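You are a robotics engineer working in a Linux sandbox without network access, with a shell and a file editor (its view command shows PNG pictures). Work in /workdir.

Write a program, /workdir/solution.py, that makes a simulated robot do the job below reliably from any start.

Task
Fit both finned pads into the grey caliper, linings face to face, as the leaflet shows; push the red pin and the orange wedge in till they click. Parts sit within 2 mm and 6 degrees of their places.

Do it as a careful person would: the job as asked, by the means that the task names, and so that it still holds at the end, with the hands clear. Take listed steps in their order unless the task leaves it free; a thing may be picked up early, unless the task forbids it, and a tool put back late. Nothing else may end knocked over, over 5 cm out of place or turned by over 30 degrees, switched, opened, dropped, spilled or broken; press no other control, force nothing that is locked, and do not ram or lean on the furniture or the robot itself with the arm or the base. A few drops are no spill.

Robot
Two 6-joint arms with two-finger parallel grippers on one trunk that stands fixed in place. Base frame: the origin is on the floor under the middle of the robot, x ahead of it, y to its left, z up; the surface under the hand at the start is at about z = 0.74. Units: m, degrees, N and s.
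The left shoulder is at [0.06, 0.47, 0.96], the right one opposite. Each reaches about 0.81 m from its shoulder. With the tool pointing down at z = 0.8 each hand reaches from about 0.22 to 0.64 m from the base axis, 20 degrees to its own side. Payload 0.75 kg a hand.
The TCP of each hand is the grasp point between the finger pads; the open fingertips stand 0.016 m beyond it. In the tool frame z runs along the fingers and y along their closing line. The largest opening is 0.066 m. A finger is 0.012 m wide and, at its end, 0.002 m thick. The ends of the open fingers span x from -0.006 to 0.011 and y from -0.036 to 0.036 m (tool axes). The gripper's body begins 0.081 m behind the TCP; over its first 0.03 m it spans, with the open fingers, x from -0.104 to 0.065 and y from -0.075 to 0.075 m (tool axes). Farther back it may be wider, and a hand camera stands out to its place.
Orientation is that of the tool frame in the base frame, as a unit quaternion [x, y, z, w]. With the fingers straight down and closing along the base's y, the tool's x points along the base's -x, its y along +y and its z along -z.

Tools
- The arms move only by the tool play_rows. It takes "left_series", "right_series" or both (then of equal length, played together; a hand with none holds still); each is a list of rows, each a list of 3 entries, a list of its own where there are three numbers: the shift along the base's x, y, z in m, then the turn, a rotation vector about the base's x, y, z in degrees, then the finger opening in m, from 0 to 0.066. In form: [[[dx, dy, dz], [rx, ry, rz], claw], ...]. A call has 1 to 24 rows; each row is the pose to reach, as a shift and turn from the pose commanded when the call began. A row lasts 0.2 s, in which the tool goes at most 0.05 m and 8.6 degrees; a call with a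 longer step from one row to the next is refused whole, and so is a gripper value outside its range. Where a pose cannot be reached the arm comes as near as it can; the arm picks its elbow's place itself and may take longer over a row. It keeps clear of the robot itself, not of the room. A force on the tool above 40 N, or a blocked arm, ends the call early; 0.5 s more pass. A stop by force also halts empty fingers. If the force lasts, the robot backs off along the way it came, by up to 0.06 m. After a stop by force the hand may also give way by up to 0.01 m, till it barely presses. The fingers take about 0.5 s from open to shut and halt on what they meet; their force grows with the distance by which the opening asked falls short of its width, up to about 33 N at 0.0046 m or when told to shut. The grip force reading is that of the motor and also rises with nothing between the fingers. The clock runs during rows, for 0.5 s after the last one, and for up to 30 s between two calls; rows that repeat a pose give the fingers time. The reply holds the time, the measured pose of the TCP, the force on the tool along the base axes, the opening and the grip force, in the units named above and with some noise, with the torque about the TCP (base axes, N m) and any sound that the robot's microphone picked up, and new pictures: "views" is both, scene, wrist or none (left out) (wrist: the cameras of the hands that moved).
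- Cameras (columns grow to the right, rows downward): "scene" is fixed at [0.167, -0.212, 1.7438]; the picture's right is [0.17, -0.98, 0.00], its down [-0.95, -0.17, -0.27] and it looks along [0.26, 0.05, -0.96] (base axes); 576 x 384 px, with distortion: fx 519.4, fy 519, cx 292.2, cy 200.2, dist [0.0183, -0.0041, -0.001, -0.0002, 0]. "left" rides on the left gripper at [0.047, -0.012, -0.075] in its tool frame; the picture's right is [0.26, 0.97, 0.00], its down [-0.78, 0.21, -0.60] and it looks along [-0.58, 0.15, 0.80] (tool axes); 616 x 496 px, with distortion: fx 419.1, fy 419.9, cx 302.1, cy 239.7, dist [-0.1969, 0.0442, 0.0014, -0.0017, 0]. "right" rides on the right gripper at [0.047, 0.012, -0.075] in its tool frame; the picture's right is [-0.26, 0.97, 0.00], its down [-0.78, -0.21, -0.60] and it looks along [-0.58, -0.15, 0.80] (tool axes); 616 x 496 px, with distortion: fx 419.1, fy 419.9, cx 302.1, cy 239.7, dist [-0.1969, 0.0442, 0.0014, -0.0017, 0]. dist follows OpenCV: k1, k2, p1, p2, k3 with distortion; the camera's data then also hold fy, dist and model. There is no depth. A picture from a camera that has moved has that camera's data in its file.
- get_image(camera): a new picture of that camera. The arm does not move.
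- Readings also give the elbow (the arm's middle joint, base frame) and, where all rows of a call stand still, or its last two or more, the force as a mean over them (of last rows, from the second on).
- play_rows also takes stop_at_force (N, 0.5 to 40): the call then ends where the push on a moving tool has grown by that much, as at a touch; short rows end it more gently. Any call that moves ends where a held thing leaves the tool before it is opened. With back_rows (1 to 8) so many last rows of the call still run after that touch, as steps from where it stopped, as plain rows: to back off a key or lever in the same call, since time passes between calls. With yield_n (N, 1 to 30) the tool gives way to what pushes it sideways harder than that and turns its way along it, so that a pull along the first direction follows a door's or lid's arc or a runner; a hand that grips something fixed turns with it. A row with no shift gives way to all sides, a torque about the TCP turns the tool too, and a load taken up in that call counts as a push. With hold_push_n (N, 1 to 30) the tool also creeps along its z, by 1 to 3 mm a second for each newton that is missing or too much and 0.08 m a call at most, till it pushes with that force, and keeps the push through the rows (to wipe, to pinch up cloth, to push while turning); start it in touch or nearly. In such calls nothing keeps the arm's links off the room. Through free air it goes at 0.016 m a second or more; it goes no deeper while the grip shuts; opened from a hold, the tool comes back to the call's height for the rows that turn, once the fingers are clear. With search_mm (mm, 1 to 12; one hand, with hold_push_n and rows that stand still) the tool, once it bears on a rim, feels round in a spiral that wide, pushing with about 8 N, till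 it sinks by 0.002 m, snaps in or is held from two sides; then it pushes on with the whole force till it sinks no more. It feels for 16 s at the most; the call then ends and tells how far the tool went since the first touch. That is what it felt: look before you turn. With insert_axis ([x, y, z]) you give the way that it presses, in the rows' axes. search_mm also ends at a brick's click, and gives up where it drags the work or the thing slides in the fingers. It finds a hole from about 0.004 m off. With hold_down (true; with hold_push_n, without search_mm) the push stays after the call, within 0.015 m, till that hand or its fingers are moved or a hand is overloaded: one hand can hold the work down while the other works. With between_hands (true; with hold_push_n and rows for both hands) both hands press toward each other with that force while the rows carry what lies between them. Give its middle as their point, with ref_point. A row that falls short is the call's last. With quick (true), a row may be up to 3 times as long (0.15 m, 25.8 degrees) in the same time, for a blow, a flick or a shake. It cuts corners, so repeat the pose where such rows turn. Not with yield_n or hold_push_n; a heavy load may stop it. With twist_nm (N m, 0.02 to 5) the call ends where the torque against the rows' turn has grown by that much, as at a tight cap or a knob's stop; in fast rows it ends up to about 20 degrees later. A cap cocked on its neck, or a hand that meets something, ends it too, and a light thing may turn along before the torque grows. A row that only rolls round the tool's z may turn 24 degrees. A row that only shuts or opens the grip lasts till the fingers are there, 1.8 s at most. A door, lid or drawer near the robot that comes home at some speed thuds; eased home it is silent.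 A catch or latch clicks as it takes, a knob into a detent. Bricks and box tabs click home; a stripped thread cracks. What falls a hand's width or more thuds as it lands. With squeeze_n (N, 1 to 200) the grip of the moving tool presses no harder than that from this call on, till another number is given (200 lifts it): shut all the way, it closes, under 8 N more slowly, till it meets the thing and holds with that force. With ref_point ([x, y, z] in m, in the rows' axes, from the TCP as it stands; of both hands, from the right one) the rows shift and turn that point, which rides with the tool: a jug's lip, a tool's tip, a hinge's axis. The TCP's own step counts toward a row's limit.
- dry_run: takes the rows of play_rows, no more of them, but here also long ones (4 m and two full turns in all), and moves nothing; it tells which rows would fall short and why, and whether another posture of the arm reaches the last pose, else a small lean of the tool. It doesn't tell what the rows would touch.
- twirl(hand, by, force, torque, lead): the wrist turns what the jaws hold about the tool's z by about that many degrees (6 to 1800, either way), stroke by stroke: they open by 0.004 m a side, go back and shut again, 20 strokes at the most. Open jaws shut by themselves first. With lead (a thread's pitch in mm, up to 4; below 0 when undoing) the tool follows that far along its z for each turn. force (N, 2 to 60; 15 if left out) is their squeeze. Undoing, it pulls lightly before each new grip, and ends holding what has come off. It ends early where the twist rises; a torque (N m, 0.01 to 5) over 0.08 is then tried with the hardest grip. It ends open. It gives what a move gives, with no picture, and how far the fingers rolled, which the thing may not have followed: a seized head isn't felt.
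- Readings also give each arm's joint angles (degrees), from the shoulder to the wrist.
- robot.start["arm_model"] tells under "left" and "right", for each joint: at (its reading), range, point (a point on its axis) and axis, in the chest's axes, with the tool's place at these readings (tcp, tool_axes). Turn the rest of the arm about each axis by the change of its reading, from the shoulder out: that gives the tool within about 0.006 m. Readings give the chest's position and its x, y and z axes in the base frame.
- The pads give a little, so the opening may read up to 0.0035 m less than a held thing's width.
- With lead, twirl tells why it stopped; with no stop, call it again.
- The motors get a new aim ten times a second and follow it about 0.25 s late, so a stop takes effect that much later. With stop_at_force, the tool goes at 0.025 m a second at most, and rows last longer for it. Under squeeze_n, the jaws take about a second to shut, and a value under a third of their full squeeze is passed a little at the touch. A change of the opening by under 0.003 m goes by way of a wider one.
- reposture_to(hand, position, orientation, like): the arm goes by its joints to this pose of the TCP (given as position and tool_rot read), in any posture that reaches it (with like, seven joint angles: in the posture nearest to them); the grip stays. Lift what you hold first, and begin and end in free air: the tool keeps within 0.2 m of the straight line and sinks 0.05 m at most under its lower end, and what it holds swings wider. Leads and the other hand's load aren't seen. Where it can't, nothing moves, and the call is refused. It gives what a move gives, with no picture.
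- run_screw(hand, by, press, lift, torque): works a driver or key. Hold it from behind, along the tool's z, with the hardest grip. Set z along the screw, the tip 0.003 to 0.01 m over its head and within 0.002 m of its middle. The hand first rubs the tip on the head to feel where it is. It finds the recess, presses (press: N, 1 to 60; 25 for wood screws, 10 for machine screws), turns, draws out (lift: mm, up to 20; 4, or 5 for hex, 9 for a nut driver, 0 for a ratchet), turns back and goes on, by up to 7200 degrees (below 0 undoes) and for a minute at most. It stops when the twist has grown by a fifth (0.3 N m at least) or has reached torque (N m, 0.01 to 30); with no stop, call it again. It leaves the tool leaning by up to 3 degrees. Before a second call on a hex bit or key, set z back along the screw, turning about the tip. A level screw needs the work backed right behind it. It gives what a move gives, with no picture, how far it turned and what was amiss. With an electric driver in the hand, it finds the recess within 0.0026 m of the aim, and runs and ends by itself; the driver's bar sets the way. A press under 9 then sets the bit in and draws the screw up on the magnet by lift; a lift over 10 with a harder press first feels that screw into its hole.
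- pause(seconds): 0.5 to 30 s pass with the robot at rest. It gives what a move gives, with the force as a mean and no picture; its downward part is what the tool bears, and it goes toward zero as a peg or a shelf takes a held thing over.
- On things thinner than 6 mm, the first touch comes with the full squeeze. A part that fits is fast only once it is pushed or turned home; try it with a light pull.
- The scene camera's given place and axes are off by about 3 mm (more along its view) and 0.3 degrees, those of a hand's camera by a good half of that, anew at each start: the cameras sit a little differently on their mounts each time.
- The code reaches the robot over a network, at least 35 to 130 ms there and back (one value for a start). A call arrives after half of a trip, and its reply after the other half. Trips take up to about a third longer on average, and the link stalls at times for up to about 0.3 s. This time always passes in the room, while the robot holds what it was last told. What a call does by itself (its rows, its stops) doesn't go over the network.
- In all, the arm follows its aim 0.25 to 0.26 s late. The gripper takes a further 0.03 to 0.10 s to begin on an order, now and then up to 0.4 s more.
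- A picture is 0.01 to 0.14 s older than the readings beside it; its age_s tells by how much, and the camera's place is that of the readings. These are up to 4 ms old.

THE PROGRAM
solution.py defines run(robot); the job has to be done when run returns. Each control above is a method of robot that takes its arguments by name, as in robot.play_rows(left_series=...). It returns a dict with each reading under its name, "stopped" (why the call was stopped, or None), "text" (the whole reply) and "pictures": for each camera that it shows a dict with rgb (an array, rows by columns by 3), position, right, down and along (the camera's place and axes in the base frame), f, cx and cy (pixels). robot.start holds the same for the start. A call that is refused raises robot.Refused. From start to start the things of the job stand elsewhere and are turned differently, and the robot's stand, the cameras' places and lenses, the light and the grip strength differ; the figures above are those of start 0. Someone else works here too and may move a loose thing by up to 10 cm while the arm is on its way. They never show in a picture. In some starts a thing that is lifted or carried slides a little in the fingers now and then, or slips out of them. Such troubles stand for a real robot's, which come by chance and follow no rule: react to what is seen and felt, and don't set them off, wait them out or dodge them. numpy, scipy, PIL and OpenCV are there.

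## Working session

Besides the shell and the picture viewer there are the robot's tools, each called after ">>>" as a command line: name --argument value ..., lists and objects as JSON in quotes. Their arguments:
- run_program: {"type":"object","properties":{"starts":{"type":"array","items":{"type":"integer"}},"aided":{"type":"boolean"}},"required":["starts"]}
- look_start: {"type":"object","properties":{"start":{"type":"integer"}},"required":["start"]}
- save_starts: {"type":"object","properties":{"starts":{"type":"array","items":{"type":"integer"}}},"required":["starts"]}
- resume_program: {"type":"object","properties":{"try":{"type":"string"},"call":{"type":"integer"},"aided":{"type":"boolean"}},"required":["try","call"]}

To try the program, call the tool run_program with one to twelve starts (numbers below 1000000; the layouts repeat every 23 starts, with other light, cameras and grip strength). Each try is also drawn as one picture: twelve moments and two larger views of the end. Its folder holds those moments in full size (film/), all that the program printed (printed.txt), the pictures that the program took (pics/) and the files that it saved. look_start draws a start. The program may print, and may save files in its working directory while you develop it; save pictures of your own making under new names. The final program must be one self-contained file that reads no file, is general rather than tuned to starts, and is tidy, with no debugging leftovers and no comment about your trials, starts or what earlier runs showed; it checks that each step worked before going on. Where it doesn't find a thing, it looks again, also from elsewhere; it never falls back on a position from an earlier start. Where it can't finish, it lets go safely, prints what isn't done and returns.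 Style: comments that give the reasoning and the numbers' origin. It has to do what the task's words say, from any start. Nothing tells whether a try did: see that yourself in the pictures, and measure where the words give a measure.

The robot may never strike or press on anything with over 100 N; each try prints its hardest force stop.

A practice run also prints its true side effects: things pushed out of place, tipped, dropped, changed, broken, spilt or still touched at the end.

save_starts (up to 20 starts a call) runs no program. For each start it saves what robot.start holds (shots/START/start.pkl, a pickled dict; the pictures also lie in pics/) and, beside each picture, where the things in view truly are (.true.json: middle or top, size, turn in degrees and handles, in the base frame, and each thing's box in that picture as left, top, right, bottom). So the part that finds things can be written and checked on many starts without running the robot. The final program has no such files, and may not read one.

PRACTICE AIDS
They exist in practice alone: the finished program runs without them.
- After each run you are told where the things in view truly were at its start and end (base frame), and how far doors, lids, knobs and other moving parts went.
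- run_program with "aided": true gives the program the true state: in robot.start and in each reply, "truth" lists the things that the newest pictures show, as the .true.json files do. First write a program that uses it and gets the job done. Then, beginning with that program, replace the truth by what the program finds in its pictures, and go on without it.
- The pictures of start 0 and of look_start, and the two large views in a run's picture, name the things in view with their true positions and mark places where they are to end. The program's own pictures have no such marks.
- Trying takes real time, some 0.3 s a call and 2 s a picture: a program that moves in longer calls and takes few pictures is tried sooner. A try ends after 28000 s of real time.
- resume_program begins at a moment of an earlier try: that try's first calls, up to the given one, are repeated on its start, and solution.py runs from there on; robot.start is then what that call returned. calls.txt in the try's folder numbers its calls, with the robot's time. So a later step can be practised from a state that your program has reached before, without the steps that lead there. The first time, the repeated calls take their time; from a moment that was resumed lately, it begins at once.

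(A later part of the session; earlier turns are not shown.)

```bash
cd /workdir && cat src/00* src/10* src/20* 2>/dev/null
```

```text
import contextlib
import functools
import heapq
import itertools
import re

import cv2
import numpy as np
from scipy.linalg import block_diag
from scipy.spatial import ConvexHull
from scipy.spatial.transform import Rotation

# ---------------------------------------------------------------- geometry
# Millimetres and degrees throughout; a pose is a 4 x 4 matrix.

BENCH = 740.0
X, Y, Z = np.eye(3)


def norm(v):
    return float(np.linalg.norm(v))


def unit(v):
    v = np.asarray(v, float)
    return v / np.maximum(np.linalg.norm(v, axis=-1, keepdims=True), 1e-12)


def rx(a):
    c, s = np.cos(np.radians(a)), np.sin(np.radians(a))
    return np.array([[1, 0, 0], [0, c, -s], [0, s, c]])


def ry(a):
    c, s = np.cos(np.radians(a)), np.sin(np.radians(a))
    return np.array([[c, 0, s], [0, 1, 0], [-s, 0, c]])


def rz(a):
    c, s = np.cos(np.radians(a)), np.sin(np.radians(a))
    return np.array([[c, -s, 0], [s, c, 0], [0, 0, 1]])


def turn(vector):
    return cv2.Rodrigues(np.radians(np.asarray(vector, float)))[0]


def rotvec(R):
    return Rotation.from_matrix(R[:3, :3]).as_rotvec(degrees=True)


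def angle(a, b):
    return float(np.degrees(np.arccos(np.clip(unit(a) @ unit(b), -1, 1))))


def heading(v):
    return float(np.degrees(np.arctan2(v[1], v[0])))


def pose(R=None, p=None):
    T = np.eye(4)
    if R is not None:
        T[:3, :3] = R
    if p is not None:
        T[:3, 3] = p
    return T


def shift(p):
    return pose(None, p)


def inv(T):
    return pose(T[:3, :3].T, -T[:3, :3].T @ T[:3, 3])


def place(T, points):
    return np.asarray(points, float) @ T[:3, :3].T + T[:3, 3]


def nudged(T, step):
    """T shifted by step[:3] and turned about its own origin by step[3:] (outer axes)."""
    return pose(turn(step[3:]) @ T[:3, :3], T[:3, 3] + step[:3])


def gap(A, B):
    """The step that nudges B to A."""
    return np.r_[A[:3, 3] - B[:3, 3], rotvec(A[:3, :3] @ B[:3, :3].T)]


def spread(shifts, turns, T=None):
    """Covariance of a pose known to so many mm and degrees, the turns about T's axes if given."""
    axes = np.eye(6) if T is None else block_diag(np.eye(3), T[:3, :3])
    return axes @ np.diag(np.r_[np.ones(3) * shifts, np.ones(3) * turns] ** 2) @ axes.T


def about(doubt, T, point):
    """The covariance of T if the turns of this doubt go about a point given in T's axes."""
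    carry = np.eye(6)
    carry[:3, 3:] = np.radians(np.cross(T[:3, :3] @ point, np.eye(3))).T
    return carry @ doubt @ carry.T


def box(xs, ys, zs):
    return np.array(list(itertools.product(xs, ys, zs)), float)


def prism(axis, outline, ends):
    """An outline in the two other axes (in x, y, z order), drawn out along an axis."""
    return np.vstack([np.insert(np.asarray(outline, float), axis, e, axis=1) for e in ends])


def circle(a, b, radius, corners=16):
    t = (np.arange(corners) + 0.5) * 2 * np.pi / corners
    return np.c_[a + radius * np.cos(t), b + radius * np.sin(t)]


def rounded(half_a, half_b, radius):
    t = np.radians([0, 22.5, 45, 67.5, 90])
    arc = np.c_[half_a - radius + radius * np.cos(t), half_b - radius + radius * np.sin(t)]
    return np.vstack([arc * s for s in ([1, 1], [1, -1], [-1, 1], [-1, -1])])


def mirrored(points, axis=0):
    points = np.asarray(points, float)
    twin = points.copy()
    twin[:, axis] *= -1
    return np.vstack([points, twin])


# How a solid stands out from whatever lies behind it. GREY says no more than that it isn't warm.
PLAIN, DARK, BRIGHT, WARM, GREY = range(5)


class Shape:
    """A rigid thing as convex solids, each (corner points, tone), with marks along their edges."""

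    def __init__(self, solids, spacing):
        self.corners = np.vstack([points for points, _ in solids])
        hulls = [ConvexHull(points) for points, _ in solids]
        faces = [h.equations[np.unique(h.equations.round(3), axis=0, return_index=True)[1]]
                 for h in hulls]
        self.faces = np.vstack(faces).astype(np.float32)
        self.first_face = np.cumsum([0] + [len(f) for f in faces[:-1]])
        self.low, self.high = self.corners.min(0), self.corners.max(0)
        self.middle, self.size = (self.low + self.high) / 2, float((self.high - self.low).max())
        self.radius = float(np.linalg.norm(self.corners - self.middle, axis=1).max())
        self._mark_edges(hulls, [tone for _, tone in solids], spacing)
        self._mark_faces(hulls, [tone for _, tone in solids], 2 * spacing)
        self.probes = np.vstack([self.corners, self.points])

    def _mark_edges(self, hulls, tones, spacing):
        marks, offset, run = [], 0, 0.0
        for number, (hull, tone) in enumerate(zip(hulls, tones)):
            for f, (triangle, others) in enumerate(zip(hull.simplices, hull.neighbors)):
                for k, g in enumerate(others):
                    n1, n2 = hull.equations[f, :3], hull.equations[g, :3]
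                    if g < f or n1 @ n2 > 0.999:
                        continue
                    a, b = np.delete(triangle, k) + offset
                    run += norm(self.corners[a] - self.corners[b]) / spacing
                    count, run = int(run), run % 1
                    marks += [(a, b, (i + 0.5) / count, number, tone, *n1, *n2) for i in range(count)]
            offset += len(hull.points)
        marks = np.array(marks)
        a, b = self.corners[marks[:, 0].astype(int)], self.corners[marks[:, 1].astype(int)]
        points, n1, n2 = a + (b - a) * marks[:, 2:3], marks[:, 5:8], marks[:, 8:11]
        # An edge shows nothing where it is buried, or where one of its faces runs on flush.
        keep = self.distance(points + 0.05 * unit(n1 + n2)) > 0
        for n, other in ((n1, n2), (n2, n1)):
            beyond = points + 0.3 * unit(other - n * np.sum(n * other, 1, keepdims=True))
            keep &= (self.distance(beyond - 0.03 * n) > 0) | (self.distance(beyond + 0.03 * n) < 0)
        self.marks = marks[keep]
        self.points, self.along = points[keep], unit(b - a)[keep]
        self.n1, self.n2, self.tone = n1[keep], n2[keep], marks[keep, 4].astype(int)
        # The way into the slit that an edge borders, if any, as between two fins.
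        self.slit = sum(n * (self.distance(self.points + 3 * n - 0.3 * other) < 0)[:, None] * (self.tone == DARK)[:, None]
                        for n, other in ((self.n1, self.n2), (self.n2, self.n1)))
        self.sharp = (np.sum(self.n1 * self.n2, 1) < np.cos(np.radians(35))) & (self.tone != DARK) | self.slit.any(1)

    def _mark_faces(self, hulls, tones, spacing):
        spots, dice = [], np.random.default_rng(0)
        for hull, tone in zip(hulls, tones):
            for triangle, face in zip(hull.points[hull.simplices], hull.equations):
                count = int(norm(np.cross(*(triangle[1:] - triangle[0]))) / 2 / spacing ** 2 + dice.random())
                spots += [(*(mix @ triangle + 0.15 * face[:3]), *face[:3], tone)
                          for mix in dice.dirichlet([1, 1, 1], count)]
        spots = np.array(spots)
        spots = spots[self.distance(spots[:, :3]) > 0.1]
        self.spots, self.spot_normal, self.spot_tone = spots[:, :3], spots[:, 3:6], spots[:, 6].astype(int)

    def _heights(self, points):
        return np.asarray(points, np.float32) @ self.faces[:, :3].T + self.faces[:, 3]

    def distance(self, points):
        """How far points lie outside at least; below zero inside."""
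        return np.maximum.reduceat(self._heights(points), self.first_face, axis=1).min(1)

    def hides(self, points, eye):
        """Which points the shape hides from the eye; those on its own skin count as outside."""
        aside = np.linalg.norm(np.cross(self.middle - eye, unit(points - eye)), axis=1)
        if not np.any(aside < self.radius):
            return np.zeros(len(points), bool)
        start, end = self._heights(points) + 0.04, self._heights(eye) + 0.04
        fall = start - end
        fall[fall == 0] = 1e-9
        cut = start / fall
        enter = np.maximum.reduceat(np.where(fall > 0, cut, 0), self.first_face, axis=1)
        leave = np.minimum.reduceat(np.where(fall < 0, cut, 1), self.first_face, axis=1)
        return (np.maximum(enter, 0) < np.minimum(leave, 1)).any(1)

    def edges_seen(self, eye, most):
        """Up to so many marks that the eye sees, and which of them lie on a solid's outline."""
        sight = eye - self.points
        front1, front2 = np.sum(self.n1 * sight, 1) > 0, np.sum(self.n2 * sight, 1) > 0
        index = np.flatnonzero((front1 != front2) | (front1 & front2 & self.sharp))
        index = index[::len(index) // most + 1]
        index = index[~self.hides(self.points[index], eye)]
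        return index, (front1 != front2)[index]


def apart(a, A, b, B, enough):
    """How far the shapes a and b lie apart at the poses A and B, counted up to enough."""
    to_b = inv(B) @ A
    middle = place(to_b, a.middle)
    if norm(middle - np.clip(middle, b.low, b.high)) > a.radius + enough:
        return enough
    for one, other, T in ((a, b, to_b), (b, a, inv(to_b))):
        points = place(T, one.probes)
        points = points[np.all((points > other.low - enough) & (points < other.high + enough), 1)]
        if len(points):
            enough = min(enough, float(other.distance(points).min()))
    return enough


# ---------------------------------------------------------------- the parts
# All sizes are measured off the parts in close pictures.


def caliper_solids():
    """Origin on the bench under the slot, x along the slot, the pin's bushing towards -y."""
    solids = [(prism(2, rounded(65, 35, 8.3), (1.5, 7.5)), DARK),
              (box((-44.5, 44.5), (-9.6, 9.6), (7.5, 45.5)), PLAIN),
              (box((-18.4, 18.4), (-6.5, 6.5), (71.5, 73.5)), PLAIN),
              (prism(1, circle(0, 97, 4.5), (-20, -23)), PLAIN)]
    solids += [(prism(2, circle(x, y, 4.65, 12), (7.5, 10.6)), BRIGHT) for x in (-54, 54) for y in (-24, 24)]
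    end = [prism(2, circle(37, 0, 7.6, 12), (45.5, 74.6)),  # post
           prism(2, np.vstack([circle(37, 0, 9.2), [(26, 9), (26, -9)]]), (74.6, 82.3)),  # ear
           prism(2, circle(37, 0, 4.25, 12), (82.3, 88)),  # bolt
           mirrored([(18.4, 20, 101.5), (18.4, 20, 71.5), (22, 17, 101.5), (27, 15, 93.5), (27, 15, 71.5)], 1),
           mirrored([(18.4, 2, 101.5), (16, 2, 101.5), (18.4, 3.35, 99.4), (14.6, 3.35, 99.4),
                     (18.4, 3.35, 71.5), (14.6, 3.35, 71.5)], 1),  # rib between the two pockets
           prism(1, circle(23.7, 79.5, 3, 12), (-12, -19.5))]  # screw
    wall = prism(0, [(6.5, 101.5), (20, 101.5), (20, 71.5), (5.7, 71.5), (5.7, 99.5)], (-18.4, 18.4))
    cap = prism(1, circle(0, 81.6, 9.5, 24), (20, 22.3))
    for side in (1, -1):
        solids += [(points * [side, 1, 1], PLAIN) for points in end]
        solids += [(wall * [1, side, 1], PLAIN), (cap * [1, side, 1], WARM)]
    return solids


def holder_solids(x, y, half_length, half_width):
    """Four wooden walls, 5 thick, round an upright slot."""
    walls = [box((-half_length - 5, half_length + 5), (half_width, half_width + 5), (11.5, 24.2)),
             box((half_length, half_length + 5), (-half_width, half_width), (11.5, 24.2))]
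    return [(wall * [side, side, 1] + [x, y, 0], PLAIN) for wall in walls for side in (1, -1)]


def finger_solids(opening):
    """Both fingers in the tool's axes. Their inner faces lean 5.6 degrees, so the tips grip."""
    sections = [((-1.75, 8.25), (-0.05, 1.6), 16.4), ((-20.2, 18.2), (5.05, 25), -35), ((-23.75, 20.15), (6.05, 25), -45)]
    blade = np.vstack([box(xs, ys, (z,)) for xs, ys, z in sections])
    heel = prism(1, np.vstack([circle(16, -51.3, 11.7), [(-23.75, -45), (-28, -55), (-22, -63)]]), (6, 25))
    return [((points + [0, opening / 2, 0]) * [1, side, 1], DARK) for points in (blade, heel) for side in (1, -1)]


CALIPER = Shape(caliper_solids(), 1.5)

# Origin in the middle of the lower edge, x across, y towards the lining, z up to the fins.
PAD = Shape([(prism(1, mirrored([(16, 0), (18, 3), (18, 13.9), (14.1, 17.2)]), (-0.75, 0.75)), WARM),
             (box((-9, 9), (-0.75, 0.75), (17.2, 27.65)), WARM),
             (np.vstack([box((-14.1, 14.1), (0.75,), (0.1, 15.2)), box((-13.2, 13.2), (3.2,), (1.9, 14.6))]), GREY),
             (prism(1, circle(0, 21.6, 2.06, 12), (-0.85, 0.85)), PLAIN),
             (box((-14, 14), (-1.4, 0.85), (27.65, 39)), DARK)]
            + [(box((x - 1, x + 1), (-7.8, -1.4), (27.65, 39)), DARK) for x in np.linspace(-13, 13, 7)], 1.0)

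# Origin at the back of the head, y towards the point.
PIN = Shape([(prism(1, circle(0, 0, 3.9), (0, 8.8)), WARM),
             (np.vstack([prism(1, circle(0, 0, 1.35, 12), (8.8, 47.8)), [0, 50, 0]]), GREY)], 0.8)

# Origin between the tips of the fork, x across, z up to the tab.
WEDGE = Shape([(box((-12, -1.9), (-1.35, 1.35), (0, 20.5)), WARM),
               (box((1.9, 12), (-1.35, 1.35), (0, 20.5)), WARM),
               (box((-12, 12), (-1.35, 1.35), (20.5, 23)), WARM),
               (prism(1, mirrored([(18, 22.3), (18, 26), (13.1, 38.3)]), (-1.35, 1.35)), WARM),
               (prism(1, rounded(13.6, 8.05, 4.1) + [0, 46.35], (-2.5, 2.5)), WARM)], 1.0)

PAD_BOARD = Shape([(prism(2, rounded(39.8, 54.7, 6), (1.3, 11.5)), WARM)]
                  + holder_solids(0, -23.7, 18.7, 2.3) + holder_solids(0, 26.2, 18.7, 2.3), 2.5)

PIN_BOARD = Shape([(prism(2, rounded(64.7, 54.7, 6), (1.3, 11.5)), WARM)] + holder_solids(34.8, 0, 12.4, 1.5)
                  + [(prism(1, [(-35, 11.5), (-35, 24.8), (x, 28.6), (x, 11.5)], (y - 2, y + 2)), PLAIN)
                     for x in (-41, -29) for y in (-8.4, 20)], 2.5)

# The leaflet's card leans back; origin in the middle of its foot.
LEAFLET = Shape([(prism(1, [(0, 0), (186, 265), (193, 265), (193, 0)], (-210, 210)), BRIGHT)], 15)

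# In the caliper's axes, what only has to be kept clear of: the bench, the caliper's bleed nipple
# and hose fitting, and the room that the neighbouring jobs take up on both sides.
SURROUNDINGS = [Shape([(box((-260, 600), (-900, 900), (-40, 0)), PLAIN)], 200),
                Shape([(box((21, 45), (9, 27), (85, 112.5)), PLAIN)], 2.5),
                Shape([(box((-200, 400), (-900, -275), (0, 32)), PLAIN),
                       (box((-200, 400), (-900, -430), (0, 80)), PLAIN),
                       (box((-5, 400), (-900, -300), (0, 80)), PLAIN),
                       (box((-160, 400), (315, 900), (0, 50)), PLAIN),
                       (box((40, 400), (310, 900), (0, 170)), PLAIN)], 100)]

TIPS = np.array([3.25, 0, 16.4])  # the middle of the fingertips in the tool's axes
FINGER = Shape(finger_solids(0)[::2], 2.0)
# Rail, camera, body, motor and wrist, in the tool's axes.
HAND = Shape([(box((-31, 31), (-75, 75), (-111, -70)), PLAIN), (box((31, 65), (-25, 25), (-111, -66)), PLAIN),
              (box((-32, 32), (-32, 32), (-160, -111)), PLAIN), (box((-104, -31), (-27, 27), (-145, -88)), PLAIN),
              (box((-45, 45), (-45, 45), (-240, -160)), PLAIN)], 10)


def stances(shape, tilts, yaws):
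    """Poses in which a shape rests on level ground with its middle over the origin."""
    turns = [rz(yaw) @ rx(tilt) for tilt in tilts for yaw in yaws]
    return [pose(R, [*-(R @ shape.middle)[:2], -(shape.corners @ R[2]).min()]) for R in turns]
```

```bash
cd /workdir && cat src/30* src/40*
```

```text
# ---------------------------------------------------------------- seeing


class View:
    """One picture with its lens, its pose in the room and what blocks its sight."""

    def __init__(self, picture):
        self.rgb = balanced(np.asarray(picture["rgb"], np.float32))
        self.K = np.array([[picture["f"], 0, picture["cx"]],
                           [0, picture.get("fy", picture["f"]), picture["cy"]], [0, 0, 1]])
        self.dist = np.array(picture.get("dist", np.zeros(5)), float)
        u, _, vt = np.linalg.svd(np.array([picture[k] for k in ("right", "down", "along")]).T)
        self.at = pose(u @ vt, 1000 * np.asarray(picture["position"]))
        self.free = np.zeros(self.rgb.shape[:2], np.uint8)
        self.free[3:-3, 3:-3] = 1
        self.screens = []  # the other hand, as shapes and poses
        # Grain from the median step between neighbours: most of a picture is smooth.
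        steps = np.abs(np.diff(self.rgb.mean(2)[::3], axis=1))
        self.grain = 0.6 + float(np.mean(steps[steps <= np.percentile(steps, 80)]))
        self.smooth = cv2.GaussianBlur(self.rgb, (0, 0), 0.6)

    def pixels(self, points):
        """Pixels of points given in the camera's axes."""
        depth = np.maximum(points[:, 2], 1.0)
        x, y = np.clip(points[:, 0] / depth, -1.6, 1.6), np.clip(points[:, 1] / depth, -1.6, 1.6)
        k1, k2, p1, p2, k3 = self.dist
        r = x * x + y * y
        bend = 1 + r * (k1 + r * (k2 + r * k3))
        bent = np.c_[x * bend + 2 * p1 * x * y + p2 * (r + 2 * x * x),
                     y * bend + p1 * (r + 2 * y * y) + 2 * p2 * x * y]
        return bent * np.diag(self.K)[:2] + self.K[:2, 2]

    def project(self, points):
        return self.pixels(place(inv(self.at), np.atleast_2d(points)))

    def rays(self, pixels):
        flat = cv2.undistortPointsIter(np.asarray(pixels, float).reshape(-1, 1, 2), self.K, self.dist,
                                       None, None, (cv2.TERM_CRITERIA_COUNT, 20, 0))[:, 0]
        return np.c_[flat, np.ones(len(flat))] @ self.at[:3, :3].T

    def on_level(self, pixels, z):
        rays = self.rays(pixels)
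        return self.at[:3, 3] + rays * ((z - self.at[2, 3]) / np.minimum(rays[:, 2:], -1e-3))

    def block(self, solids, T, margin):
        """Leave out what these solids, at pose T, cover, and so many pixels round it."""
        cover = np.zeros_like(self.free)
        for points, _ in solids:
            cv2.fillConvexPoly(cover, cv2.convexHull(self.project(place(T, points)).round().astype(np.int32)), 1)
        self.free[cv2.dilate(cover, cv2.getStructuringElement(cv2.MORPH_ELLIPSE, (2 * margin + 1,) * 2)) > 0] = 0

    def edge_maps(self):
        """For each tone and 16 outward directions: how clear an edge lies near, at half size."""
        small = cv2.GaussianBlur(self.rgb, (0, 0), 1.0)[::2, ::2]
        light = np.log(small.mean(2) + 30)
        slopes = [np.dstack([cv2.Sobel(image, cv2.CV_32F, *order) for order in ((1, 0), (0, 1))]) / 4
                  for image in (light, 2.5 * warmth(small))]
        maps = np.zeros((5, 16, *light.shape), np.float32)
        for k in range(16):
            for tone, slope, sign in ((DARK, slopes[0], 1), (WARM, slopes[1], -1)):
                size = np.linalg.norm(slope, axis=2) + 1e-6
                facing = np.clip(sign * slope @ rz(22.5 * k)[:2, 0] / size, 0, 1) ** 8
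                clear = (facing * size / (size + 0.15) * self.free[::2, ::2]).astype(np.float32)
                maps[tone, k] = cv2.GaussianBlur(cv2.dilate(clear, np.ones((2, 2))), (0, 0), 0.7)
        maps[BRIGHT] = np.roll(maps[DARK], 8, 0)
        maps[PLAIN] = maps[GREY] = np.max([maps[DARK], maps[BRIGHT], maps[WARM], np.roll(maps[WARM], 8, 0)], 0)
        # Print and clutter answer to every direction, which says nothing about a shape.
        for family in maps:
            family -= cv2.GaussianBlur(family.mean(0), (0, 0), 3)
        return maps

    def is_free(self, pixels):
        u, v = np.round(pixels).astype(int).T
        return self.free[np.clip(v, 0, len(self.free) - 1), np.clip(u, 0, self.free.shape[1] - 1)] > 0

    def colours(self, pixels):
        pixels = np.asarray(pixels, np.float32)
        grid = pixels.reshape(len(pixels), -1, 2)
        found = cv2.remap(self.smooth, grid[..., 0], grid[..., 1], cv2.INTER_CUBIC,
                          borderMode=cv2.BORDER_REPLICATE)
        return np.maximum(found, 0).reshape(*pixels.shape[:-1], 3)


def balanced(rgb):
    """The picture without its colour cast: bench and paper, its commonest pale colour, are neutral."""
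    lit = rgb[::4, ::4].reshape(-1, 3)
    lit = np.log(lit[(lit.min(1) > 50) & (lit.max(1) < 250)])
    tints, cast = lit - lit[:, 1:2], np.zeros(3)
    for width in (0.15, 0.1, 0.07, 0.05):
        near = np.exp(-0.5 * np.sum((tints - cast) ** 2, 1) / width ** 2)
        cast = near @ tints / (near.sum() + 20)
    return rgb * np.exp(-np.clip(cast, -0.15, 0.15)).astype(np.float32)


def warmth(rgb):
    return (rgb[..., 0] - 0.6 * rgb[..., 1] - 0.4 * rgb[..., 2]) / (rgb[..., 0] + 25)


class Outline:
    """Where a view should show the edges of a shape at pose T; a sketch has few marks, blocked or not."""

    def __init__(self, view, shape, T, others=(), sketch=False):
        self.view = view
        eye = view.at[:3, 3]
        index, rim = shape.edges_seen(place(inv(T), eye), 110 if sketch else 2000)
        points = place(T, shape.points[index])
        pixels = view.project(points)
        run = view.project(place(T, shape.points[index] + 0.1 * shape.along[index])) - pixels
        scale = view.K[0, 0] / np.maximum(np.linalg.norm(points - eye, axis=1), 1)
        keep = (sketch | view.is_free(pixels)) & (np.linalg.norm(run, axis=1) > 0.025 * scale)
        for other, at in [] if sketch else [*others, *view.screens]:
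            keep[keep] = ~other.hides(place(inv(at), points[keep]), place(inv(at), eye))
        self.index, self.points, self.pixels = index[keep], points[keep], pixels[keep]
        self.run = unit(run[keep])
        outward, slit = ((shape.n1 + shape.n2)[self.index] @ T[:3, :3].T), shape.slit[self.index] @ T[:3, :3].T
        # A slit that is looked into aslant is darker than its brinks.
        sight = unit(eye - self.points)
        brink = slit.any(1) & (np.sum((outward - slit) * sight, 1) > 0)
        outward[brink] = slit[brink]
        across = self.run[:, ::-1] * [1, -1]
        side = np.sum((view.project(self.points + 0.05 * outward) - self.pixels) * across, 1)
        self.across = across * np.where(side < 0, -1, 1)[:, None]
        self.tone = np.where(rim[keep] & ~brink, shape.tone[self.index], PLAIN)
        self.tone[brink & (np.abs(np.sum(slit * sight, 1)) > 0.2)] = BRIGHT
        # Foreshortened edges crowd their marks, which then count for less.
        weight = np.minimum(np.linalg.norm(run, axis=1) * 10 / scale, 1)
        self.weight, self.hidden = weight[keep], float(weight[~keep].sum())
        self.origin = T[:3, 3]

    def slopes(self):
        """Pixels that each mark moves across its edge for each entry of a nudge."""
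        push = np.stack([np.sum((self.view.project(self.points + 0.1 * axis) - self.pixels)
                                * self.across, 1) * 10 for axis in (X, Y, Z)], 1)
        return np.c_[push, np.radians(np.cross(self.points - self.origin, push))]

    def edges_near(self, reach, count=4):
        """Offsets across the outline (pixels) and clarity (0..1) of the picture's edges."""
        steps = np.arange(-reach - 2, reach + 2.1, 0.5)
        grid = (self.pixels[:, None, None] + self.across[:, None, None] * steps[:, None, None]
                + self.run[:, None, None] * np.array([-1.5, 0, 1.5])[:, None])
        strip = self.view.colours(grid)
        line = strip.mean(2)
        inner, outer = line[:, :-3], line[:, 3:]
        step = np.sqrt(np.mean((outer - inner) ** 2, 2))
        slant = np.sqrt(np.mean((strip[:, :, 2] - strip[:, :, 0]) ** 2, 2))
        slant = (slant[:, 1:-2] + slant[:, 2:-1]) / 2
        clear = np.maximum(step - 0.6 * slant - 0.5 * self.view.grain, 0)
        clear = clear / (clear + 1.5 * self.view.grain + 0.025 * (inner + outer).mean(2))
        lighter, warmer, tone = inner.sum(2) > outer.sum(2), warmth(inner) > warmth(outer), self.tone[:, None]
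        clear[((tone == DARK) & lighter) | ((tone == BRIGHT) & ~lighter) | ((tone == WARM) & ~warmer)] *= 0.2
        before, peak, after = step[:, :-2], step[:, 1:-1], step[:, 2:]
        clear = clear[:, 1:-1] * ((peak > before) & (peak >= after))
        top = np.clip(0.5 * (after - before) / np.maximum(2 * peak - before - after, 1e-6), -0.5, 0.5)
        offsets = steps[2:-3] + 0.25 + 0.5 * top
        best = np.argsort(-clear, axis=1)[:, :count]
        return np.take_along_axis(offsets, best, 1), np.take_along_axis(clear, best, 1)

    def support(self, slack=0.8):
        """How well each mark lies on an edge of the picture, 0..1."""
        if not len(self.index):
            return np.zeros(0)
        offsets, clear = self.edges_near(2)
        return (clear * np.exp(-0.5 * (offsets / slack) ** 2)).max(1)


def paint(view, shape, T, others):
    """How far the faces in sight are warm where they should be and nowhere else, 0..1."""
    wanted = np.isin(shape.spot_tone, (WARM, GREY, DARK))
    points, tones, eye = place(T, shape.spots[wanted]), shape.spot_tone[wanted], view.at[:3, 3]
    seen = view.is_free(view.project(points))
    for other, at in [(shape, T), *others, *view.screens]:
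        seen[seen] = ~other.hides(place(inv(at), points[seen]), place(inv(at), eye))
    if not seen.any():
        return 0.0
    warm = np.clip((warmth(view.colours(view.project(points[seen]))) - 0.12) / 0.1, 0, 1)
    right = np.where(tones[seen] == WARM, warm, 1 - warm)
    facing = np.sum(shape.spot_normal[wanted][seen] @ T[:3, :3].T * unit(eye - points[seen]), 1) ** 2
    shares = [facing * (tones[seen] == tone) for tone in set(tones)]
    worst = min((share @ right + 3) / (share.sum() + 4) for share in shares)
    # Blur spoils up to a quarter of the spots, those near edges.
    return float(min(worst / 0.75, 1))


class Fit:
    """A shape's pose, drawn from a guess onto the edges in a view.

    Each mark is shared among the edges near it, and the tolerance shrinks from the reach
    (pixels) to half a pixel, so that clutter lets go as the true edges take hold."""

    def __init__(self, view, shape, guess, doubt, reach=6, others=(), start=None):
        T = guess if start is None else start
        self.firm = self.prior = np.linalg.inv(doubt)
        for span in [r for r in (16, 10, 6) if r <= reach] + [3, 2]:
            outline = Outline(view, shape, T, others)
            if not len(outline.index):
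                break
            J, (offsets, clear) = outline.slopes(), outline.edges_near(span)
            step, drift = np.zeros(6), gap(T, guess)
            for slack in np.geomspace(span / 2, max(span / 5, 0.5), 8):
                miss = offsets - (J @ step)[:, None]
                share = clear ** 2 * np.exp(-0.5 * (miss / slack) ** 2)
                share *= outline.weight[:, None] / (share.sum(1, keepdims=True) + 0.15)
                # Neighbouring marks err alike: about four of them make one measurement.
                trust = 0.25 / slack ** 2
                self.firm = self.prior + trust * (J.T * share.sum(1)) @ J
                step = np.linalg.solve(self.firm, trust * J.T @ (share * offsets).sum(1) - self.prior @ drift)
            T = nudged(T, step)
        outline = Outline(view, shape, T, others)
        support = float(outline.support() @ outline.weight)
        self.view, self.at, self.count = view, T, float(outline.weight.sum())
        self.score = paint(view, shape, T, others) * support / (self.count + 5)
        # Between rival poses, one that shows little of the shape proves little.
        self.merit = self.score * self.count / (self.count + 0.3 * outline.hidden + 5)


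def best_fit(view, shape, guess, doubt, others, starts=()):
    """The best of the fits begun at the guess and, where it is vague, to both sides of it."""
    outline = Outline(view, shape, guess, others)
    if len(outline.index) < 15:
        return None
    root = np.linalg.cholesky(doubt)
    _, sways, ways = np.linalg.svd(outline.slopes() @ root / np.sqrt(len(outline.index)), full_matrices=False)
    starts = [guess, *starts] + [nudged(guess, sign * root @ way) for way in ways[sways > 4] for sign in (0.8, -0.8)]
    fits = [Fit(view, shape, guess, doubt, 1.5 * norm(sways) + 2, others, start) for start in starts]
    return max(fits, key=lambda fit: fit.merit)


def seek(view, shape, stances, low, high, count):
    """The likeliest poses of a shape that stands in one of the stances, anywhere in an area."""
    maps, tile, found = view.edge_maps, 50, []
    pitch = 2.5 * (view.at[2, 3] - BENCH) / view.K[0, 0]
    steps = np.arange(-tile / 2, tile / 2, pitch) + pitch / 2
    steps = np.array(list(itertools.product(steps, steps)), np.float32)
    for spot in itertools.product(*[np.arange(a + tile / 2, b + tile / 2, tile) for a, b in zip(low, high)]):
        if not view.is_free(view.project(np.c_[steps[::7] + spot, np.full(len(steps[::7]), BENCH)])).any():
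            continue
        for stance in stances:
            T = shift([*spot, BENCH]) @ stance
            outline = Outline(view, shape, T, sketch=True)
            points, pixels, across = outline.points, outline.pixels, outline.across
            drift = np.stack([view.project(points + axis) - pixels for axis in (X, Y)]).astype(np.float32)
            u, v = (np.clip((pixels[:, k] + steps @ drift[..., k]) / 2 + 1, 0, maps.shape[3 - k] - 1).astype(int)
                    for k in (0, 1))
            way = np.round(np.arctan2(across[:, 1], across[:, 0]) * 8 / np.pi).astype(int) % 16
            weight = outline.weight * np.where(outline.tone == PLAIN, 1, 2)
            scores = maps[outline.tone, way, v, u] @ weight / weight.sum()
            found.append((scores.max(), shift([*steps[scores.argmax()], 0]) @ T))
    best = []
    for score, T in sorted(found, key=lambda item: -item[0]):
        if len(best) == count:
            break
        if all(np.abs(place(T - other, shape.corners)).max() > 12 for _, other in best):
            best.append((score, T))
    return best


# ---------------------------------------------------------------- what is known, and how well


class Unknown:
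    """Six numbers of the filter: a pose, or one value for each joint."""

    def __init__(self, value, first):
        self.value, self.rows = value, slice(first, first + 6)

    def moved(self, step):
        return nudged(self.value, step) if self.value.ndim == 2 else self.value + step


class Belief:
    """One Kalman filter over the arms' errors and the things' poses.

    Every picture of a thing that stands still thus also calibrates the arm that took it."""

    def __init__(self):
        self.unknowns, self.doubt = [], np.zeros((0, 0))

    def add(self, value, doubt):
        self.unknowns.append(Unknown(value, len(self.doubt)))
        self.doubt = block_diag(self.doubt, doubt)
        return self.unknowns[-1]

    def loosen(self, unknown, doubt):
        self.doubt[unknown.rows, unknown.rows] += doubt

    def reset(self, unknown, value):
        unknown.value = value
        self.doubt[unknown.rows] = self.doubt[:, unknown.rows] = 0

    def expect(self, function, unknowns):
        """A pose that depends on these unknowns, and its slopes by all numbers of the filter."""
        value, slopes = function(), np.zeros((6, len(self.doubt)))
        for unknown in unknowns:
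            kept = unknown.value
            for k, step in enumerate(0.01 * np.eye(6)):
                unknown.value = unknown.moved(step)
                slopes[:, unknown.rows.start + k] = gap(function(), value) / 0.01
                unknown.value = kept
        return value, slopes

    def learn(self, function, unknowns, fit, floor):
        """Take in what a fit adds to its prior. Repeated, since first errors reach ten degrees."""
        noise = np.linalg.inv(fit.firm - fit.prior + 1e-5 * np.eye(6))
        held_back = noise @ fit.prior @ gap(fit.at, function())
        values, step = [unknown.value for unknown in self.unknowns], np.zeros(len(self.doubt))
        for _ in range(3):
            expected, slopes = self.expect(function, unknowns)
            total = slopes @ self.doubt @ slopes.T + floor + noise
            gain = np.linalg.solve(total, slopes @ self.doubt).T
            step = gain @ (gap(fit.at, expected) + held_back + slopes @ step)
            for unknown, value in zip(self.unknowns, values):
                unknown.value = value
                unknown.value = unknown.moved(step[unknown.rows])
        self.doubt -= gain @ total @ gain.T
        self.doubt = (self.doubt + self.doubt.T) / 2
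```

```bash
cd /workdir && cat src/50* src/60*
```

```text
# ---------------------------------------------------------------- the arms
# Links and joint ranges are those of robot.start["arm_model"].

UPPER_ARM, FOREARM, WRIST = np.array([60.0, 0, 300]), 300.0, 199.7
# A few degrees inside the ranges, and clear of the straight elbow (11.3) and straight wrist (0).
JOINTS_LOW = np.array([-100, -60, 27, -130, 12, -171])
JOINTS_HIGH = np.array([100, 66, 160, 130, 122, 171])
STIFFNESS = np.array([140, 265, 227, 78, 37, 10])  # N m a radian: torque readings over the joints' lag
WIDE = 66.0
# The robot cuts a move short where these balls round a hand meet its own body, whose front edge
# lies at this x and z from a shoulder; both are mapped with dry_run.
BALLS = np.array([(2, 33, -6), (2, -33, -6), (-4, 20, -72), (-4, -20, -72), (-88, 0, -116), (0, 0, -165)])
RADII = np.array([29, 29, 62, 62, 35, 60])
BEAM = np.array([108, -136])


class Trouble(Exception):
    """A step did not go as planned."""


class Stopped(Trouble):
    """The robot ended a move early."""


def links(q):
    """The joints' axes, points on them and the tool's pose, all from the shoulder."""
    upper = rz(q[0]) @ ry(q[1])
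    fore = upper @ ry(q[2])
    rolled = fore @ rz(q[3])
    hand = rolled @ ry(q[4]) @ rz(q[5])
    elbow = upper @ UPPER_ARM
    wrist = elbow + FOREARM * fore[:, 2]
    axes = np.array([Z, upper[:, 1], upper[:, 1], fore[:, 2], rolled[:, 1], hand[:, 2]])
    return axes, np.array([0 * Z, 0 * Z, elbow, wrist, wrist, wrist]), pose(hand, wrist + WRIST * hand[:, 2])


def forward(q):
    return links(q)[2]


def jacobian(q):
    axes, points, tool = links(q)
    return np.c_[np.radians(np.cross(axes, tool[:3, 3] - points)), axes].T


def backward(T):
    """Joint angles for a tool pose, elbow up; out of reach, the arm points at it."""
    wrist, upper = T[:3, 3] - WRIST * T[:3, 2], norm(UPPER_ARM)
    bend = np.arccos(np.clip((wrist @ wrist - upper ** 2 - FOREARM ** 2) / (2 * upper * FOREARM), -1, 1))
    lean = np.arctan2(norm(wrist[:2]), wrist[2]) - np.arctan2(FOREARM * np.sin(bend), upper + FOREARM * np.cos(bend))
    crank = np.arctan2(UPPER_ARM[0], UPPER_ARM[2])
    M = (rz(heading(wrist)) @ ry(np.degrees(lean + bend))).T @ T[:3, :3]
    return np.r_[heading(wrist), np.degrees([lean - crank, bend + crank, np.arctan2(M[1, 2], M[0, 2]),
                                             np.arccos(np.clip(M[2, 2], -1, 1)), np.arctan2(M[2, 1], -M[2, 0])])]


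def dead_band(q):
    """Middle and half width of the range of command less angle in which each joint sticks.

    Fitted to resting readings; both grow with the lever on which the hand's weight acts."""
    axes, points, tool = links(q)
    lever = np.cross(place(tool, [0, 0, -100]) - points, axes)[:, 2] / 100
    return (np.array([0, 0.3, -0.38, 0, 0, 0]) - lever * [0, 0.354, 0, 0.57, 0.36, 0],
            np.array([0.12, 0.19, 0.36, 0.11, 0.16, 0.15]) + np.abs(lever) * [0, 0.185, 0, 0, 0, 0])


def yielding(q, force):
    """By how much the commands must lead the joints for the tool to push with this force."""
    return np.degrees(np.degrees(force @ jacobian(q)[:3]) / 1000 / STIFFNESS)


def allowed(q):
    """Whether a posture lies within the joints' ranges and off the beam across the robot's front."""
    if np.abs(q - np.clip(q, JOINTS_LOW, JOINTS_HIGH)).max() > 0.01:
        return False
    beyond = np.maximum(place(forward(q), BALLS)[:, ::2] - BEAM, 0)
    return np.all(np.hypot(*beyond.T) > RADII + 5)


def hands_clear(A, B):
    """Whether the robot lets its two hands stand at these poses."""
    return np.all(np.linalg.norm(place(A, BALLS)[:, None] - place(B, BALLS), axis=2) > RADII[:, None] + RADII)


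def between(q, goal, mm, degrees):
    """Postures from q (left out) to the goal, with the tool's steps no longer than this."""
    tools = [forward(q + (goal - q) * t) for t in np.linspace(0, 1, 7)]
    steps = np.array([gap(a, b) for a, b in zip(tools, tools[1:])]).reshape(-1, 2, 3)
    count = int(6 * (np.linalg.norm(steps, axis=2) / [mm, degrees]).max()) + 1
    return [q + (goal - q) * (k + 1) / count for k in range(count)]


def hand_bodies(T, opening):
    fingers = [(FINGER, T @ np.diag([1, side, 1, 1]) @ shift([0, opening / 2, 0])) for side in (1, -1)]
    return fingers + [(HAND, T)]


class Arm:
    """An arm whose true pose is reckoned from its readings and whose friction is allowed for."""

    def __init__(self, robot, name, belief, sounds):
        self.robot, self.name, self.belief, self.sounds = robot, name, belief, sounds
        self.side = 1 if name == "left" else -1
        self.shoulder = np.array([60.0, 470 * self.side, 960])
        # The tool lies off its reading as if each joint, the wrist's above all, had a false
        # zero and the shoulder stood a little elsewhere; the slack takes up the small rest.
        self.base = belief.add(shift(self.shoulder), spread((5, 4, 1.5), 0.2))
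        self.zeros = belief.add(np.zeros(6), spread((0.5, 0.25, 0.3), (2.5, 2, 2.5)))
        self.slack = belief.add(pose(), spread(0.25, 0.08))
        self.unknowns = [self.base, self.zeros, self.slack]
        self.mount = pose(rz(90 - 14.87 * self.side) @ rx(-36.7) @ ry(-0.07 * self.side), [47, -12.3 * self.side, -75.4])
        self.opening, self.squeeze = WIDE, 200
        self.lag = np.zeros((2, 6))  # what the dead band's lower and upper edge have proved to be off
        self.other = None
        self._read(robot.start)
        self.command = self.last_seen = self.q
        # High over its own side of the bench, out of the other arm's way.
        self.parked = self.nearest(pose(ry(180), [300, 340 * self.side, 1030]))

    def _read(self, reply):
        q = np.array(reply[self.name + "_joint angles"])[[0, 1, 3, 4, 5, 6]]
        q *= [-self.side, 1, 1, -self.side, 1, -self.side]
        read = pose(Rotation.from_quat(reply[self.name + "_tool_rot"]).as_matrix(),
                    1000 * np.array(reply[self.name + "_position"]) - self.shoulder)
        # Angles and pose are both rounded; together they tell more than either.
        rows = np.vstack([jacobian(q), 1.5 * np.eye(6)])
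        self.q = q + np.linalg.lstsq(rows, np.r_[gap(read, forward(q)), np.zeros(6)], rcond=None)[0]
        self.width = 1000 * reply[self.name + "_width"]

    def _note(self, reply):
        self._read(reply)
        self.other._read(reply)
        for heard in re.findall("heard:.*", reply["text"]):
            self.sounds += re.findall("click|snap|pop", heard)

    def tool(self, q):
        return self.base.value @ forward(q + self.zeros.value) @ self.slack.value

    @property
    def at(self):
        return self.tool(self.q)

    @property
    def bodies(self):
        return hand_bodies(self.at, self.width)

    def angles(self, T):
        """The readings at which the tool truly is at T."""
        return backward(inv(self.base.value) @ T @ inv(self.slack.value)) - self.zeros.value

    def nearest(self, T):
        return np.clip(self.angles(T), JOINTS_LOW, JOINTS_HIGH)

    def solve(self, T):
        q = self.angles(T)
        return q if allowed(q) else None

    def _play(self, commands, **options):
        """Send joint commands as rows of at most 50 mm and 8.6 degrees, under half a turn to a call."""
        commands = [c for a, b in zip([self.command] + commands, commands) for c in between(a, b, 45, 8)]
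        while commands:
            batch, commands = commands[:21], commands[21:]
            steps = [gap(forward(c), forward(self.command)) for c in batch]
            rows = [[(s[:3] / 1000).tolist(), s[3:].tolist(), self.opening / 1000] for s in steps]
            try:
                reply = self.robot.play_rows(**{self.name + "_series": rows}, squeeze_n=self.squeeze, **options)
            except self.robot.Refused as refusal:
                raise Trouble(f"a move of the {self.name} arm was refused: {refusal}")
            self._note(reply)
            self.command = batch[-1]
            if reply["stopped"] or "out of reach" in reply["text"]:
                self.assign(self._aim(self.q, 0))
                raise Stopped(f"the {self.name} arm " + ("met a resistance" if reply["stopped"] else "fell short"))
        return reply

    def assign(self, command):
        """Rows count from a command that no reading shows; a move to a given pose makes it known."""
        T = shift(self.shoulder) @ forward(command)
        try:
            reply = self.robot.reposture_to(hand=self.name, position=(T[:3, 3] / 1000).tolist(),
                                            orientation=Rotation.from_matrix(T[:3, :3]).as_quat().tolist())
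            self._note(reply)
            self.command = self.q if reply["stopped"] else command
        except self.robot.Refused:
            self.command = self.q  # off by no more than the lag, which the next moves correct

    def _aim(self, q, way):
        """The command that takes each joint to q going this way (-1..1); 0 holds it at rest."""
        middle, half = dead_band(q)
        return q + middle + way * half + (self.lag[0] * (1 - way) + self.lag[1] * (1 + way)) / 2

    def follow(self, path, force=None):
        """Go through these postures, pushing with a force; with none, what is missed corrects the lag."""
        before = self.q
        least = 0.1 / np.maximum(np.linalg.norm(jacobian(before)[:3], axis=0), 1)
        needed = np.abs(np.array(path) - before).max(0) > least
        path = [np.where(needed, q, before) for q in path]
        ways = np.sign(np.diff([before] + path, axis=0))
        # Crossing the dead bands first makes the joints set off together.
        taut = ways[0] * np.maximum(1 - 0.25 / dead_band(before)[1], 0)
        steps = [(before, taut)] * 2 + [*zip(path, ways), (path[-1], ways[-1])]
        self._play([self._aim(q, way) + (0 if force is None else yielding(q, force)) for q, way in steps])
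        miss = (path[-1] - self.q) * needed
        if force is None:
            self.lag += np.clip(miss, -0.5, 0.5) * [0.3 - 0.06 * ways[-1], 0.3 + 0.06 * ways[-1]]

    def line(self, T, pace, solve):
        """Postures along the straight way to T, so many mm apart."""
        step = gap(T, self.at)
        count = int(max(norm(step[:3]), 2 * norm(step[3:])) / pace) + 1
        return [solve(nudged(self.at, step * (k + 1) / count)) for k in range(count)]

    def glide(self, T, pace=6, force=None):
        path = self.line(T, pace, self.solve)
        if any(q is None for q in path):
            raise Trouble(f"the {self.name} arm does not reach {T[:3, 3].round()}")
        self.follow(path, force)

    def settle(self, T, within=0.8):
        """Go to T and correct until the readings agree; each move lands about 0.5 mm astray."""
        for _ in range(7):
            miss = gap(T, self.at)
            if norm(miss[:3] / within) < 1 and norm(miss[3:]) < 1:
                break
            self.glide(T, min(norm(miss) / 2.5, 6))

    def rest(self, rows=1, **options):
        """Hold still with the commands in the middle of the dead bands, where nothing creeps."""
        return self._play([self._aim(self.q, 0)] * rows, **options)

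    def grip(self, opening, squeeze=200):
        self.opening, self.squeeze = opening, squeeze
        self.rest(3)

    def camera(self, q):
        return self.tool(q) @ self.mount

    def picture(self):
        view = View(self.rest(views="wrist")["pictures"][self.name])
        view.arm, view.q, view.width = self, self.q, self.width
        view.screens = self.other.bodies
        return view

    def take_up(self, view):
        """Make a view ready for the filter; the farther the arm has gone, the newer its slack."""
        view.at = self.camera(view.q)
        view.block(finger_solids(view.width), self.tool(view.q), 4)
        moved = min(np.abs(view.q - self.last_seen).max() / 20, 1)
        self.belief.loosen(self.slack, spread(0.13, 0.035) * moved)
        self.last_seen = view.q
        return view

    def find_mount(self, views):
        """The camera sits a few mm off its nominal place; the open fingers in its pictures tell how."""
        fingers = Shape([(place(inv(self.mount), points), tone) for points, tone in finger_solids(WIDE)[:2]], 1.0)
        steps = []
        for view in views:
            view.at = pose()
            steps.append(gap(best_fit(view, fingers, pose(), spread(2.5, 0.15), []).at, pose()))
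        self.mount = self.mount @ inv(nudged(pose(), np.median(steps, axis=0)))


# ---------------------------------------------------------------- the things and their places


class Thing:
    """Something whose pose the filter keeps, in the room or in the axes of what holds it."""

    def __init__(self, name, shape, stances, blur, belief):
        self.name, self.shape, self.stances, self.belief = name, shape, stances, belief
        self.blur = blur  # by what share its size in a picture may deceive
        self.unknown = belief.add(pose(), spread(1, 1))
        self.holder, self.grip, self.known, self.lost = None, None, False, False

    @property
    def at(self):
        return (self.holder.at if self.holder else pose()) @ self.unknown.value

    @property
    def middle(self):
        return place(self.at, self.shape.middle)

    @property
    def unknowns(self):
        return [self.unknown] + (self.holder.unknowns if self.holder else [])

    def doubt(self, T, shifts, turns, pivot=None):
        """Covariance of pose T with turns about the thing's own axes; a round pin has no roll to tell."""
        turns = np.multiply(turns, [1, 0.01 if self.shape is PIN else 1, 1])
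        return about(spread(shifts, turns, T), T, self.shape.middle if pivot is None else pivot)

    def put(self, T, shifts, turns, holder=None, pivot=None):
        """Begin afresh at pose T in the room."""
        self.holder, self.known, self.lost = holder, True, False
        self.belief.reset(self.unknown, inv(holder.at) @ T if holder else T)
        self.loosen(shifts, turns, pivot)

    def loosen(self, shifts, turns, pivot=None):
        """It may have moved by about so much; the shifts go along its holder's axes."""
        self.belief.loosen(self.unknown, self.doubt(self.unknown.value, shifts, turns, pivot))


class Sight:
    """Finds and tracks the things in the hand cameras' pictures."""

    # Share of a shape's edges that must show. True fits reach 0.35 to 0.7, false ones 0.25.
    SURE = 0.3

    def __init__(self, belief):
        self.belief = belief
        self.caliper = Thing("caliper", CALIPER, stances(CALIPER, [0], range(-18, 19, 6)), 0.003, belief)
        self.leaflet = Thing("leaflet", LEAFLET, [], 0, belief)
        self.pad_board = Thing("pad board", PAD_BOARD, stances(PAD_BOARD, [0], range(0, 360, 6)), 0.006, belief)
        self.pin_board = Thing("pin board", PIN_BOARD, stances(PIN_BOARD, [0], range(0, 360, 6)), 0.006, belief)
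        # A loose pad lies on its fins and its lower edge, or on its lining.
        self.pads = [Thing("pad", PAD, stances(PAD, (76, -96), range(0, 360, 12)), 0.006, belief) for _ in range(2)]
        self.pin = Thing("pin", PIN, stances(PIN, [-3], range(0, 360, 8)), 0.03, belief)
        self.wedge = Thing("wedge", WEDGE, stances(WEDGE, [88.5], range(0, 360, 10)), 0.008, belief)
        self.boards, self.parts = [self.pin_board, self.pad_board], [*self.pads, self.pin, self.wedge]
        self.things = [self.caliper, self.leaflet, *self.boards, *self.parts]

    def others(self, thing):
        return [(t.shape, t.at) for t in self.things if t.known and t is not thing]

    def see(self, view, thing, starts=()):
        """Fit a thing in a view and learn from it. Gives the fit, or None if it isn't there."""
        arm = view.arm
        view.at = arm.camera(view.q)
        unknowns = list(dict.fromkeys(arm.unknowns + thing.unknowns))

        def apparent():
            return view.at @ inv(arm.camera(view.q)) @ thing.at

        expected, slopes = self.belief.expect(apparent, unknowns)
        # However sharp the picture, lens and model err by a tenth of a millimetre across the
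        # line of sight, and by more in what only sizes tell: distance and slant.
        sight = thing.middle - view.at[:3, 3]
        floor = spread(0.1, np.degrees(0.15 / thing.shape.size))
        floor[:3, :3] += np.outer(sight, sight) * thing.blur ** 2
        floor[3:, 3:] += (np.eye(3) - np.outer(unit(sight), unit(sight))) * np.degrees(2 * thing.blur - 0.004) ** 2
        floor = about(floor, expected, thing.shape.middle)
        doubt = slopes @ self.belief.doubt @ slopes.T + floor
        fit = best_fit(view, thing.shape, expected, 2 ** 2 * doubt, self.others(thing), starts)
        if fit and fit.score < 1.4 * self.SURE:
            wider = best_fit(view, thing.shape, expected, 5 ** 2 * doubt, self.others(thing))
            fit = wider if wider.merit > 1.15 * fit.merit else fit
        if fit is None or fit.score < self.SURE:
            return None
        self.belief.learn(apparent, unknowns, fit, floor)
        view.at = arm.camera(view.q)
        return fit

    def candidates(self, view, thing, low, high, height=0):
        """Fits of a thing in any of its stances within an area, the best first."""
        small = thing in self.parts  # these may lie on or lean against the rest
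        doubts = (6, 12) if small else (8, (2, 2, 4))
        found = seek(view, thing.shape, [shift(height * Z) @ T for T in thing.stances], low, high, 8 if small else 3)
        fits = [Fit(view, thing.shape, T, thing.doubt(T, *doubts), 6, self.others(thing)) for _, T in found]
        return sorted(fits, key=lambda fit: -fit.merit)

    def resting(self, thing, fit):
        """Depth is what a picture tells worst: slide a fit along the line of sight till it lies on something."""
        sight = unit(place(fit.at, thing.shape.middle) - fit.view.at[:3, 3])
        grounds = [(SURROUNDINGS[0], self.caliper.at)] + self.others(thing)
        depth = -8.0
        for _ in range(8):
            depth += min(apart(thing.shape, shift(depth * sight) @ fit.at, *ground, 3) for ground in grounds)
        return shift(np.clip(depth, -8, 8) * sight) @ fit.at

    def find_leaflet(self, views):
        """Its foot is the line behind the caliper along which the bench gives way to white paper."""
        along, best = np.arange(-400, 401, 10), 0
        for yaw, x in itertools.product(range(-20, 21), range(55, 190, 2)):
            T = self.caliper.at @ pose(rz(yaw), [x, 0, 0])
            step = np.zeros(len(along))
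            for view in views:
                bench, paper = (view.project(place(T, np.c_[along * 0 + dx, along, along * 0])) for dx in (-3, 3))
                rise = np.log((view.colours(paper).sum(1) + 30) / (view.colours(bench).sum(1) + 30))
                step = np.maximum(step, np.minimum(rise, 0.3) * view.is_free(bench) * view.is_free(paper))
            sums = np.convolve(step, np.ones(42), "same")
            if sums.max() > best:
                best = sums.max()
                self.leaflet.put(T @ shift([0, along[sums.argmax()], 0]), 3, 1)
```

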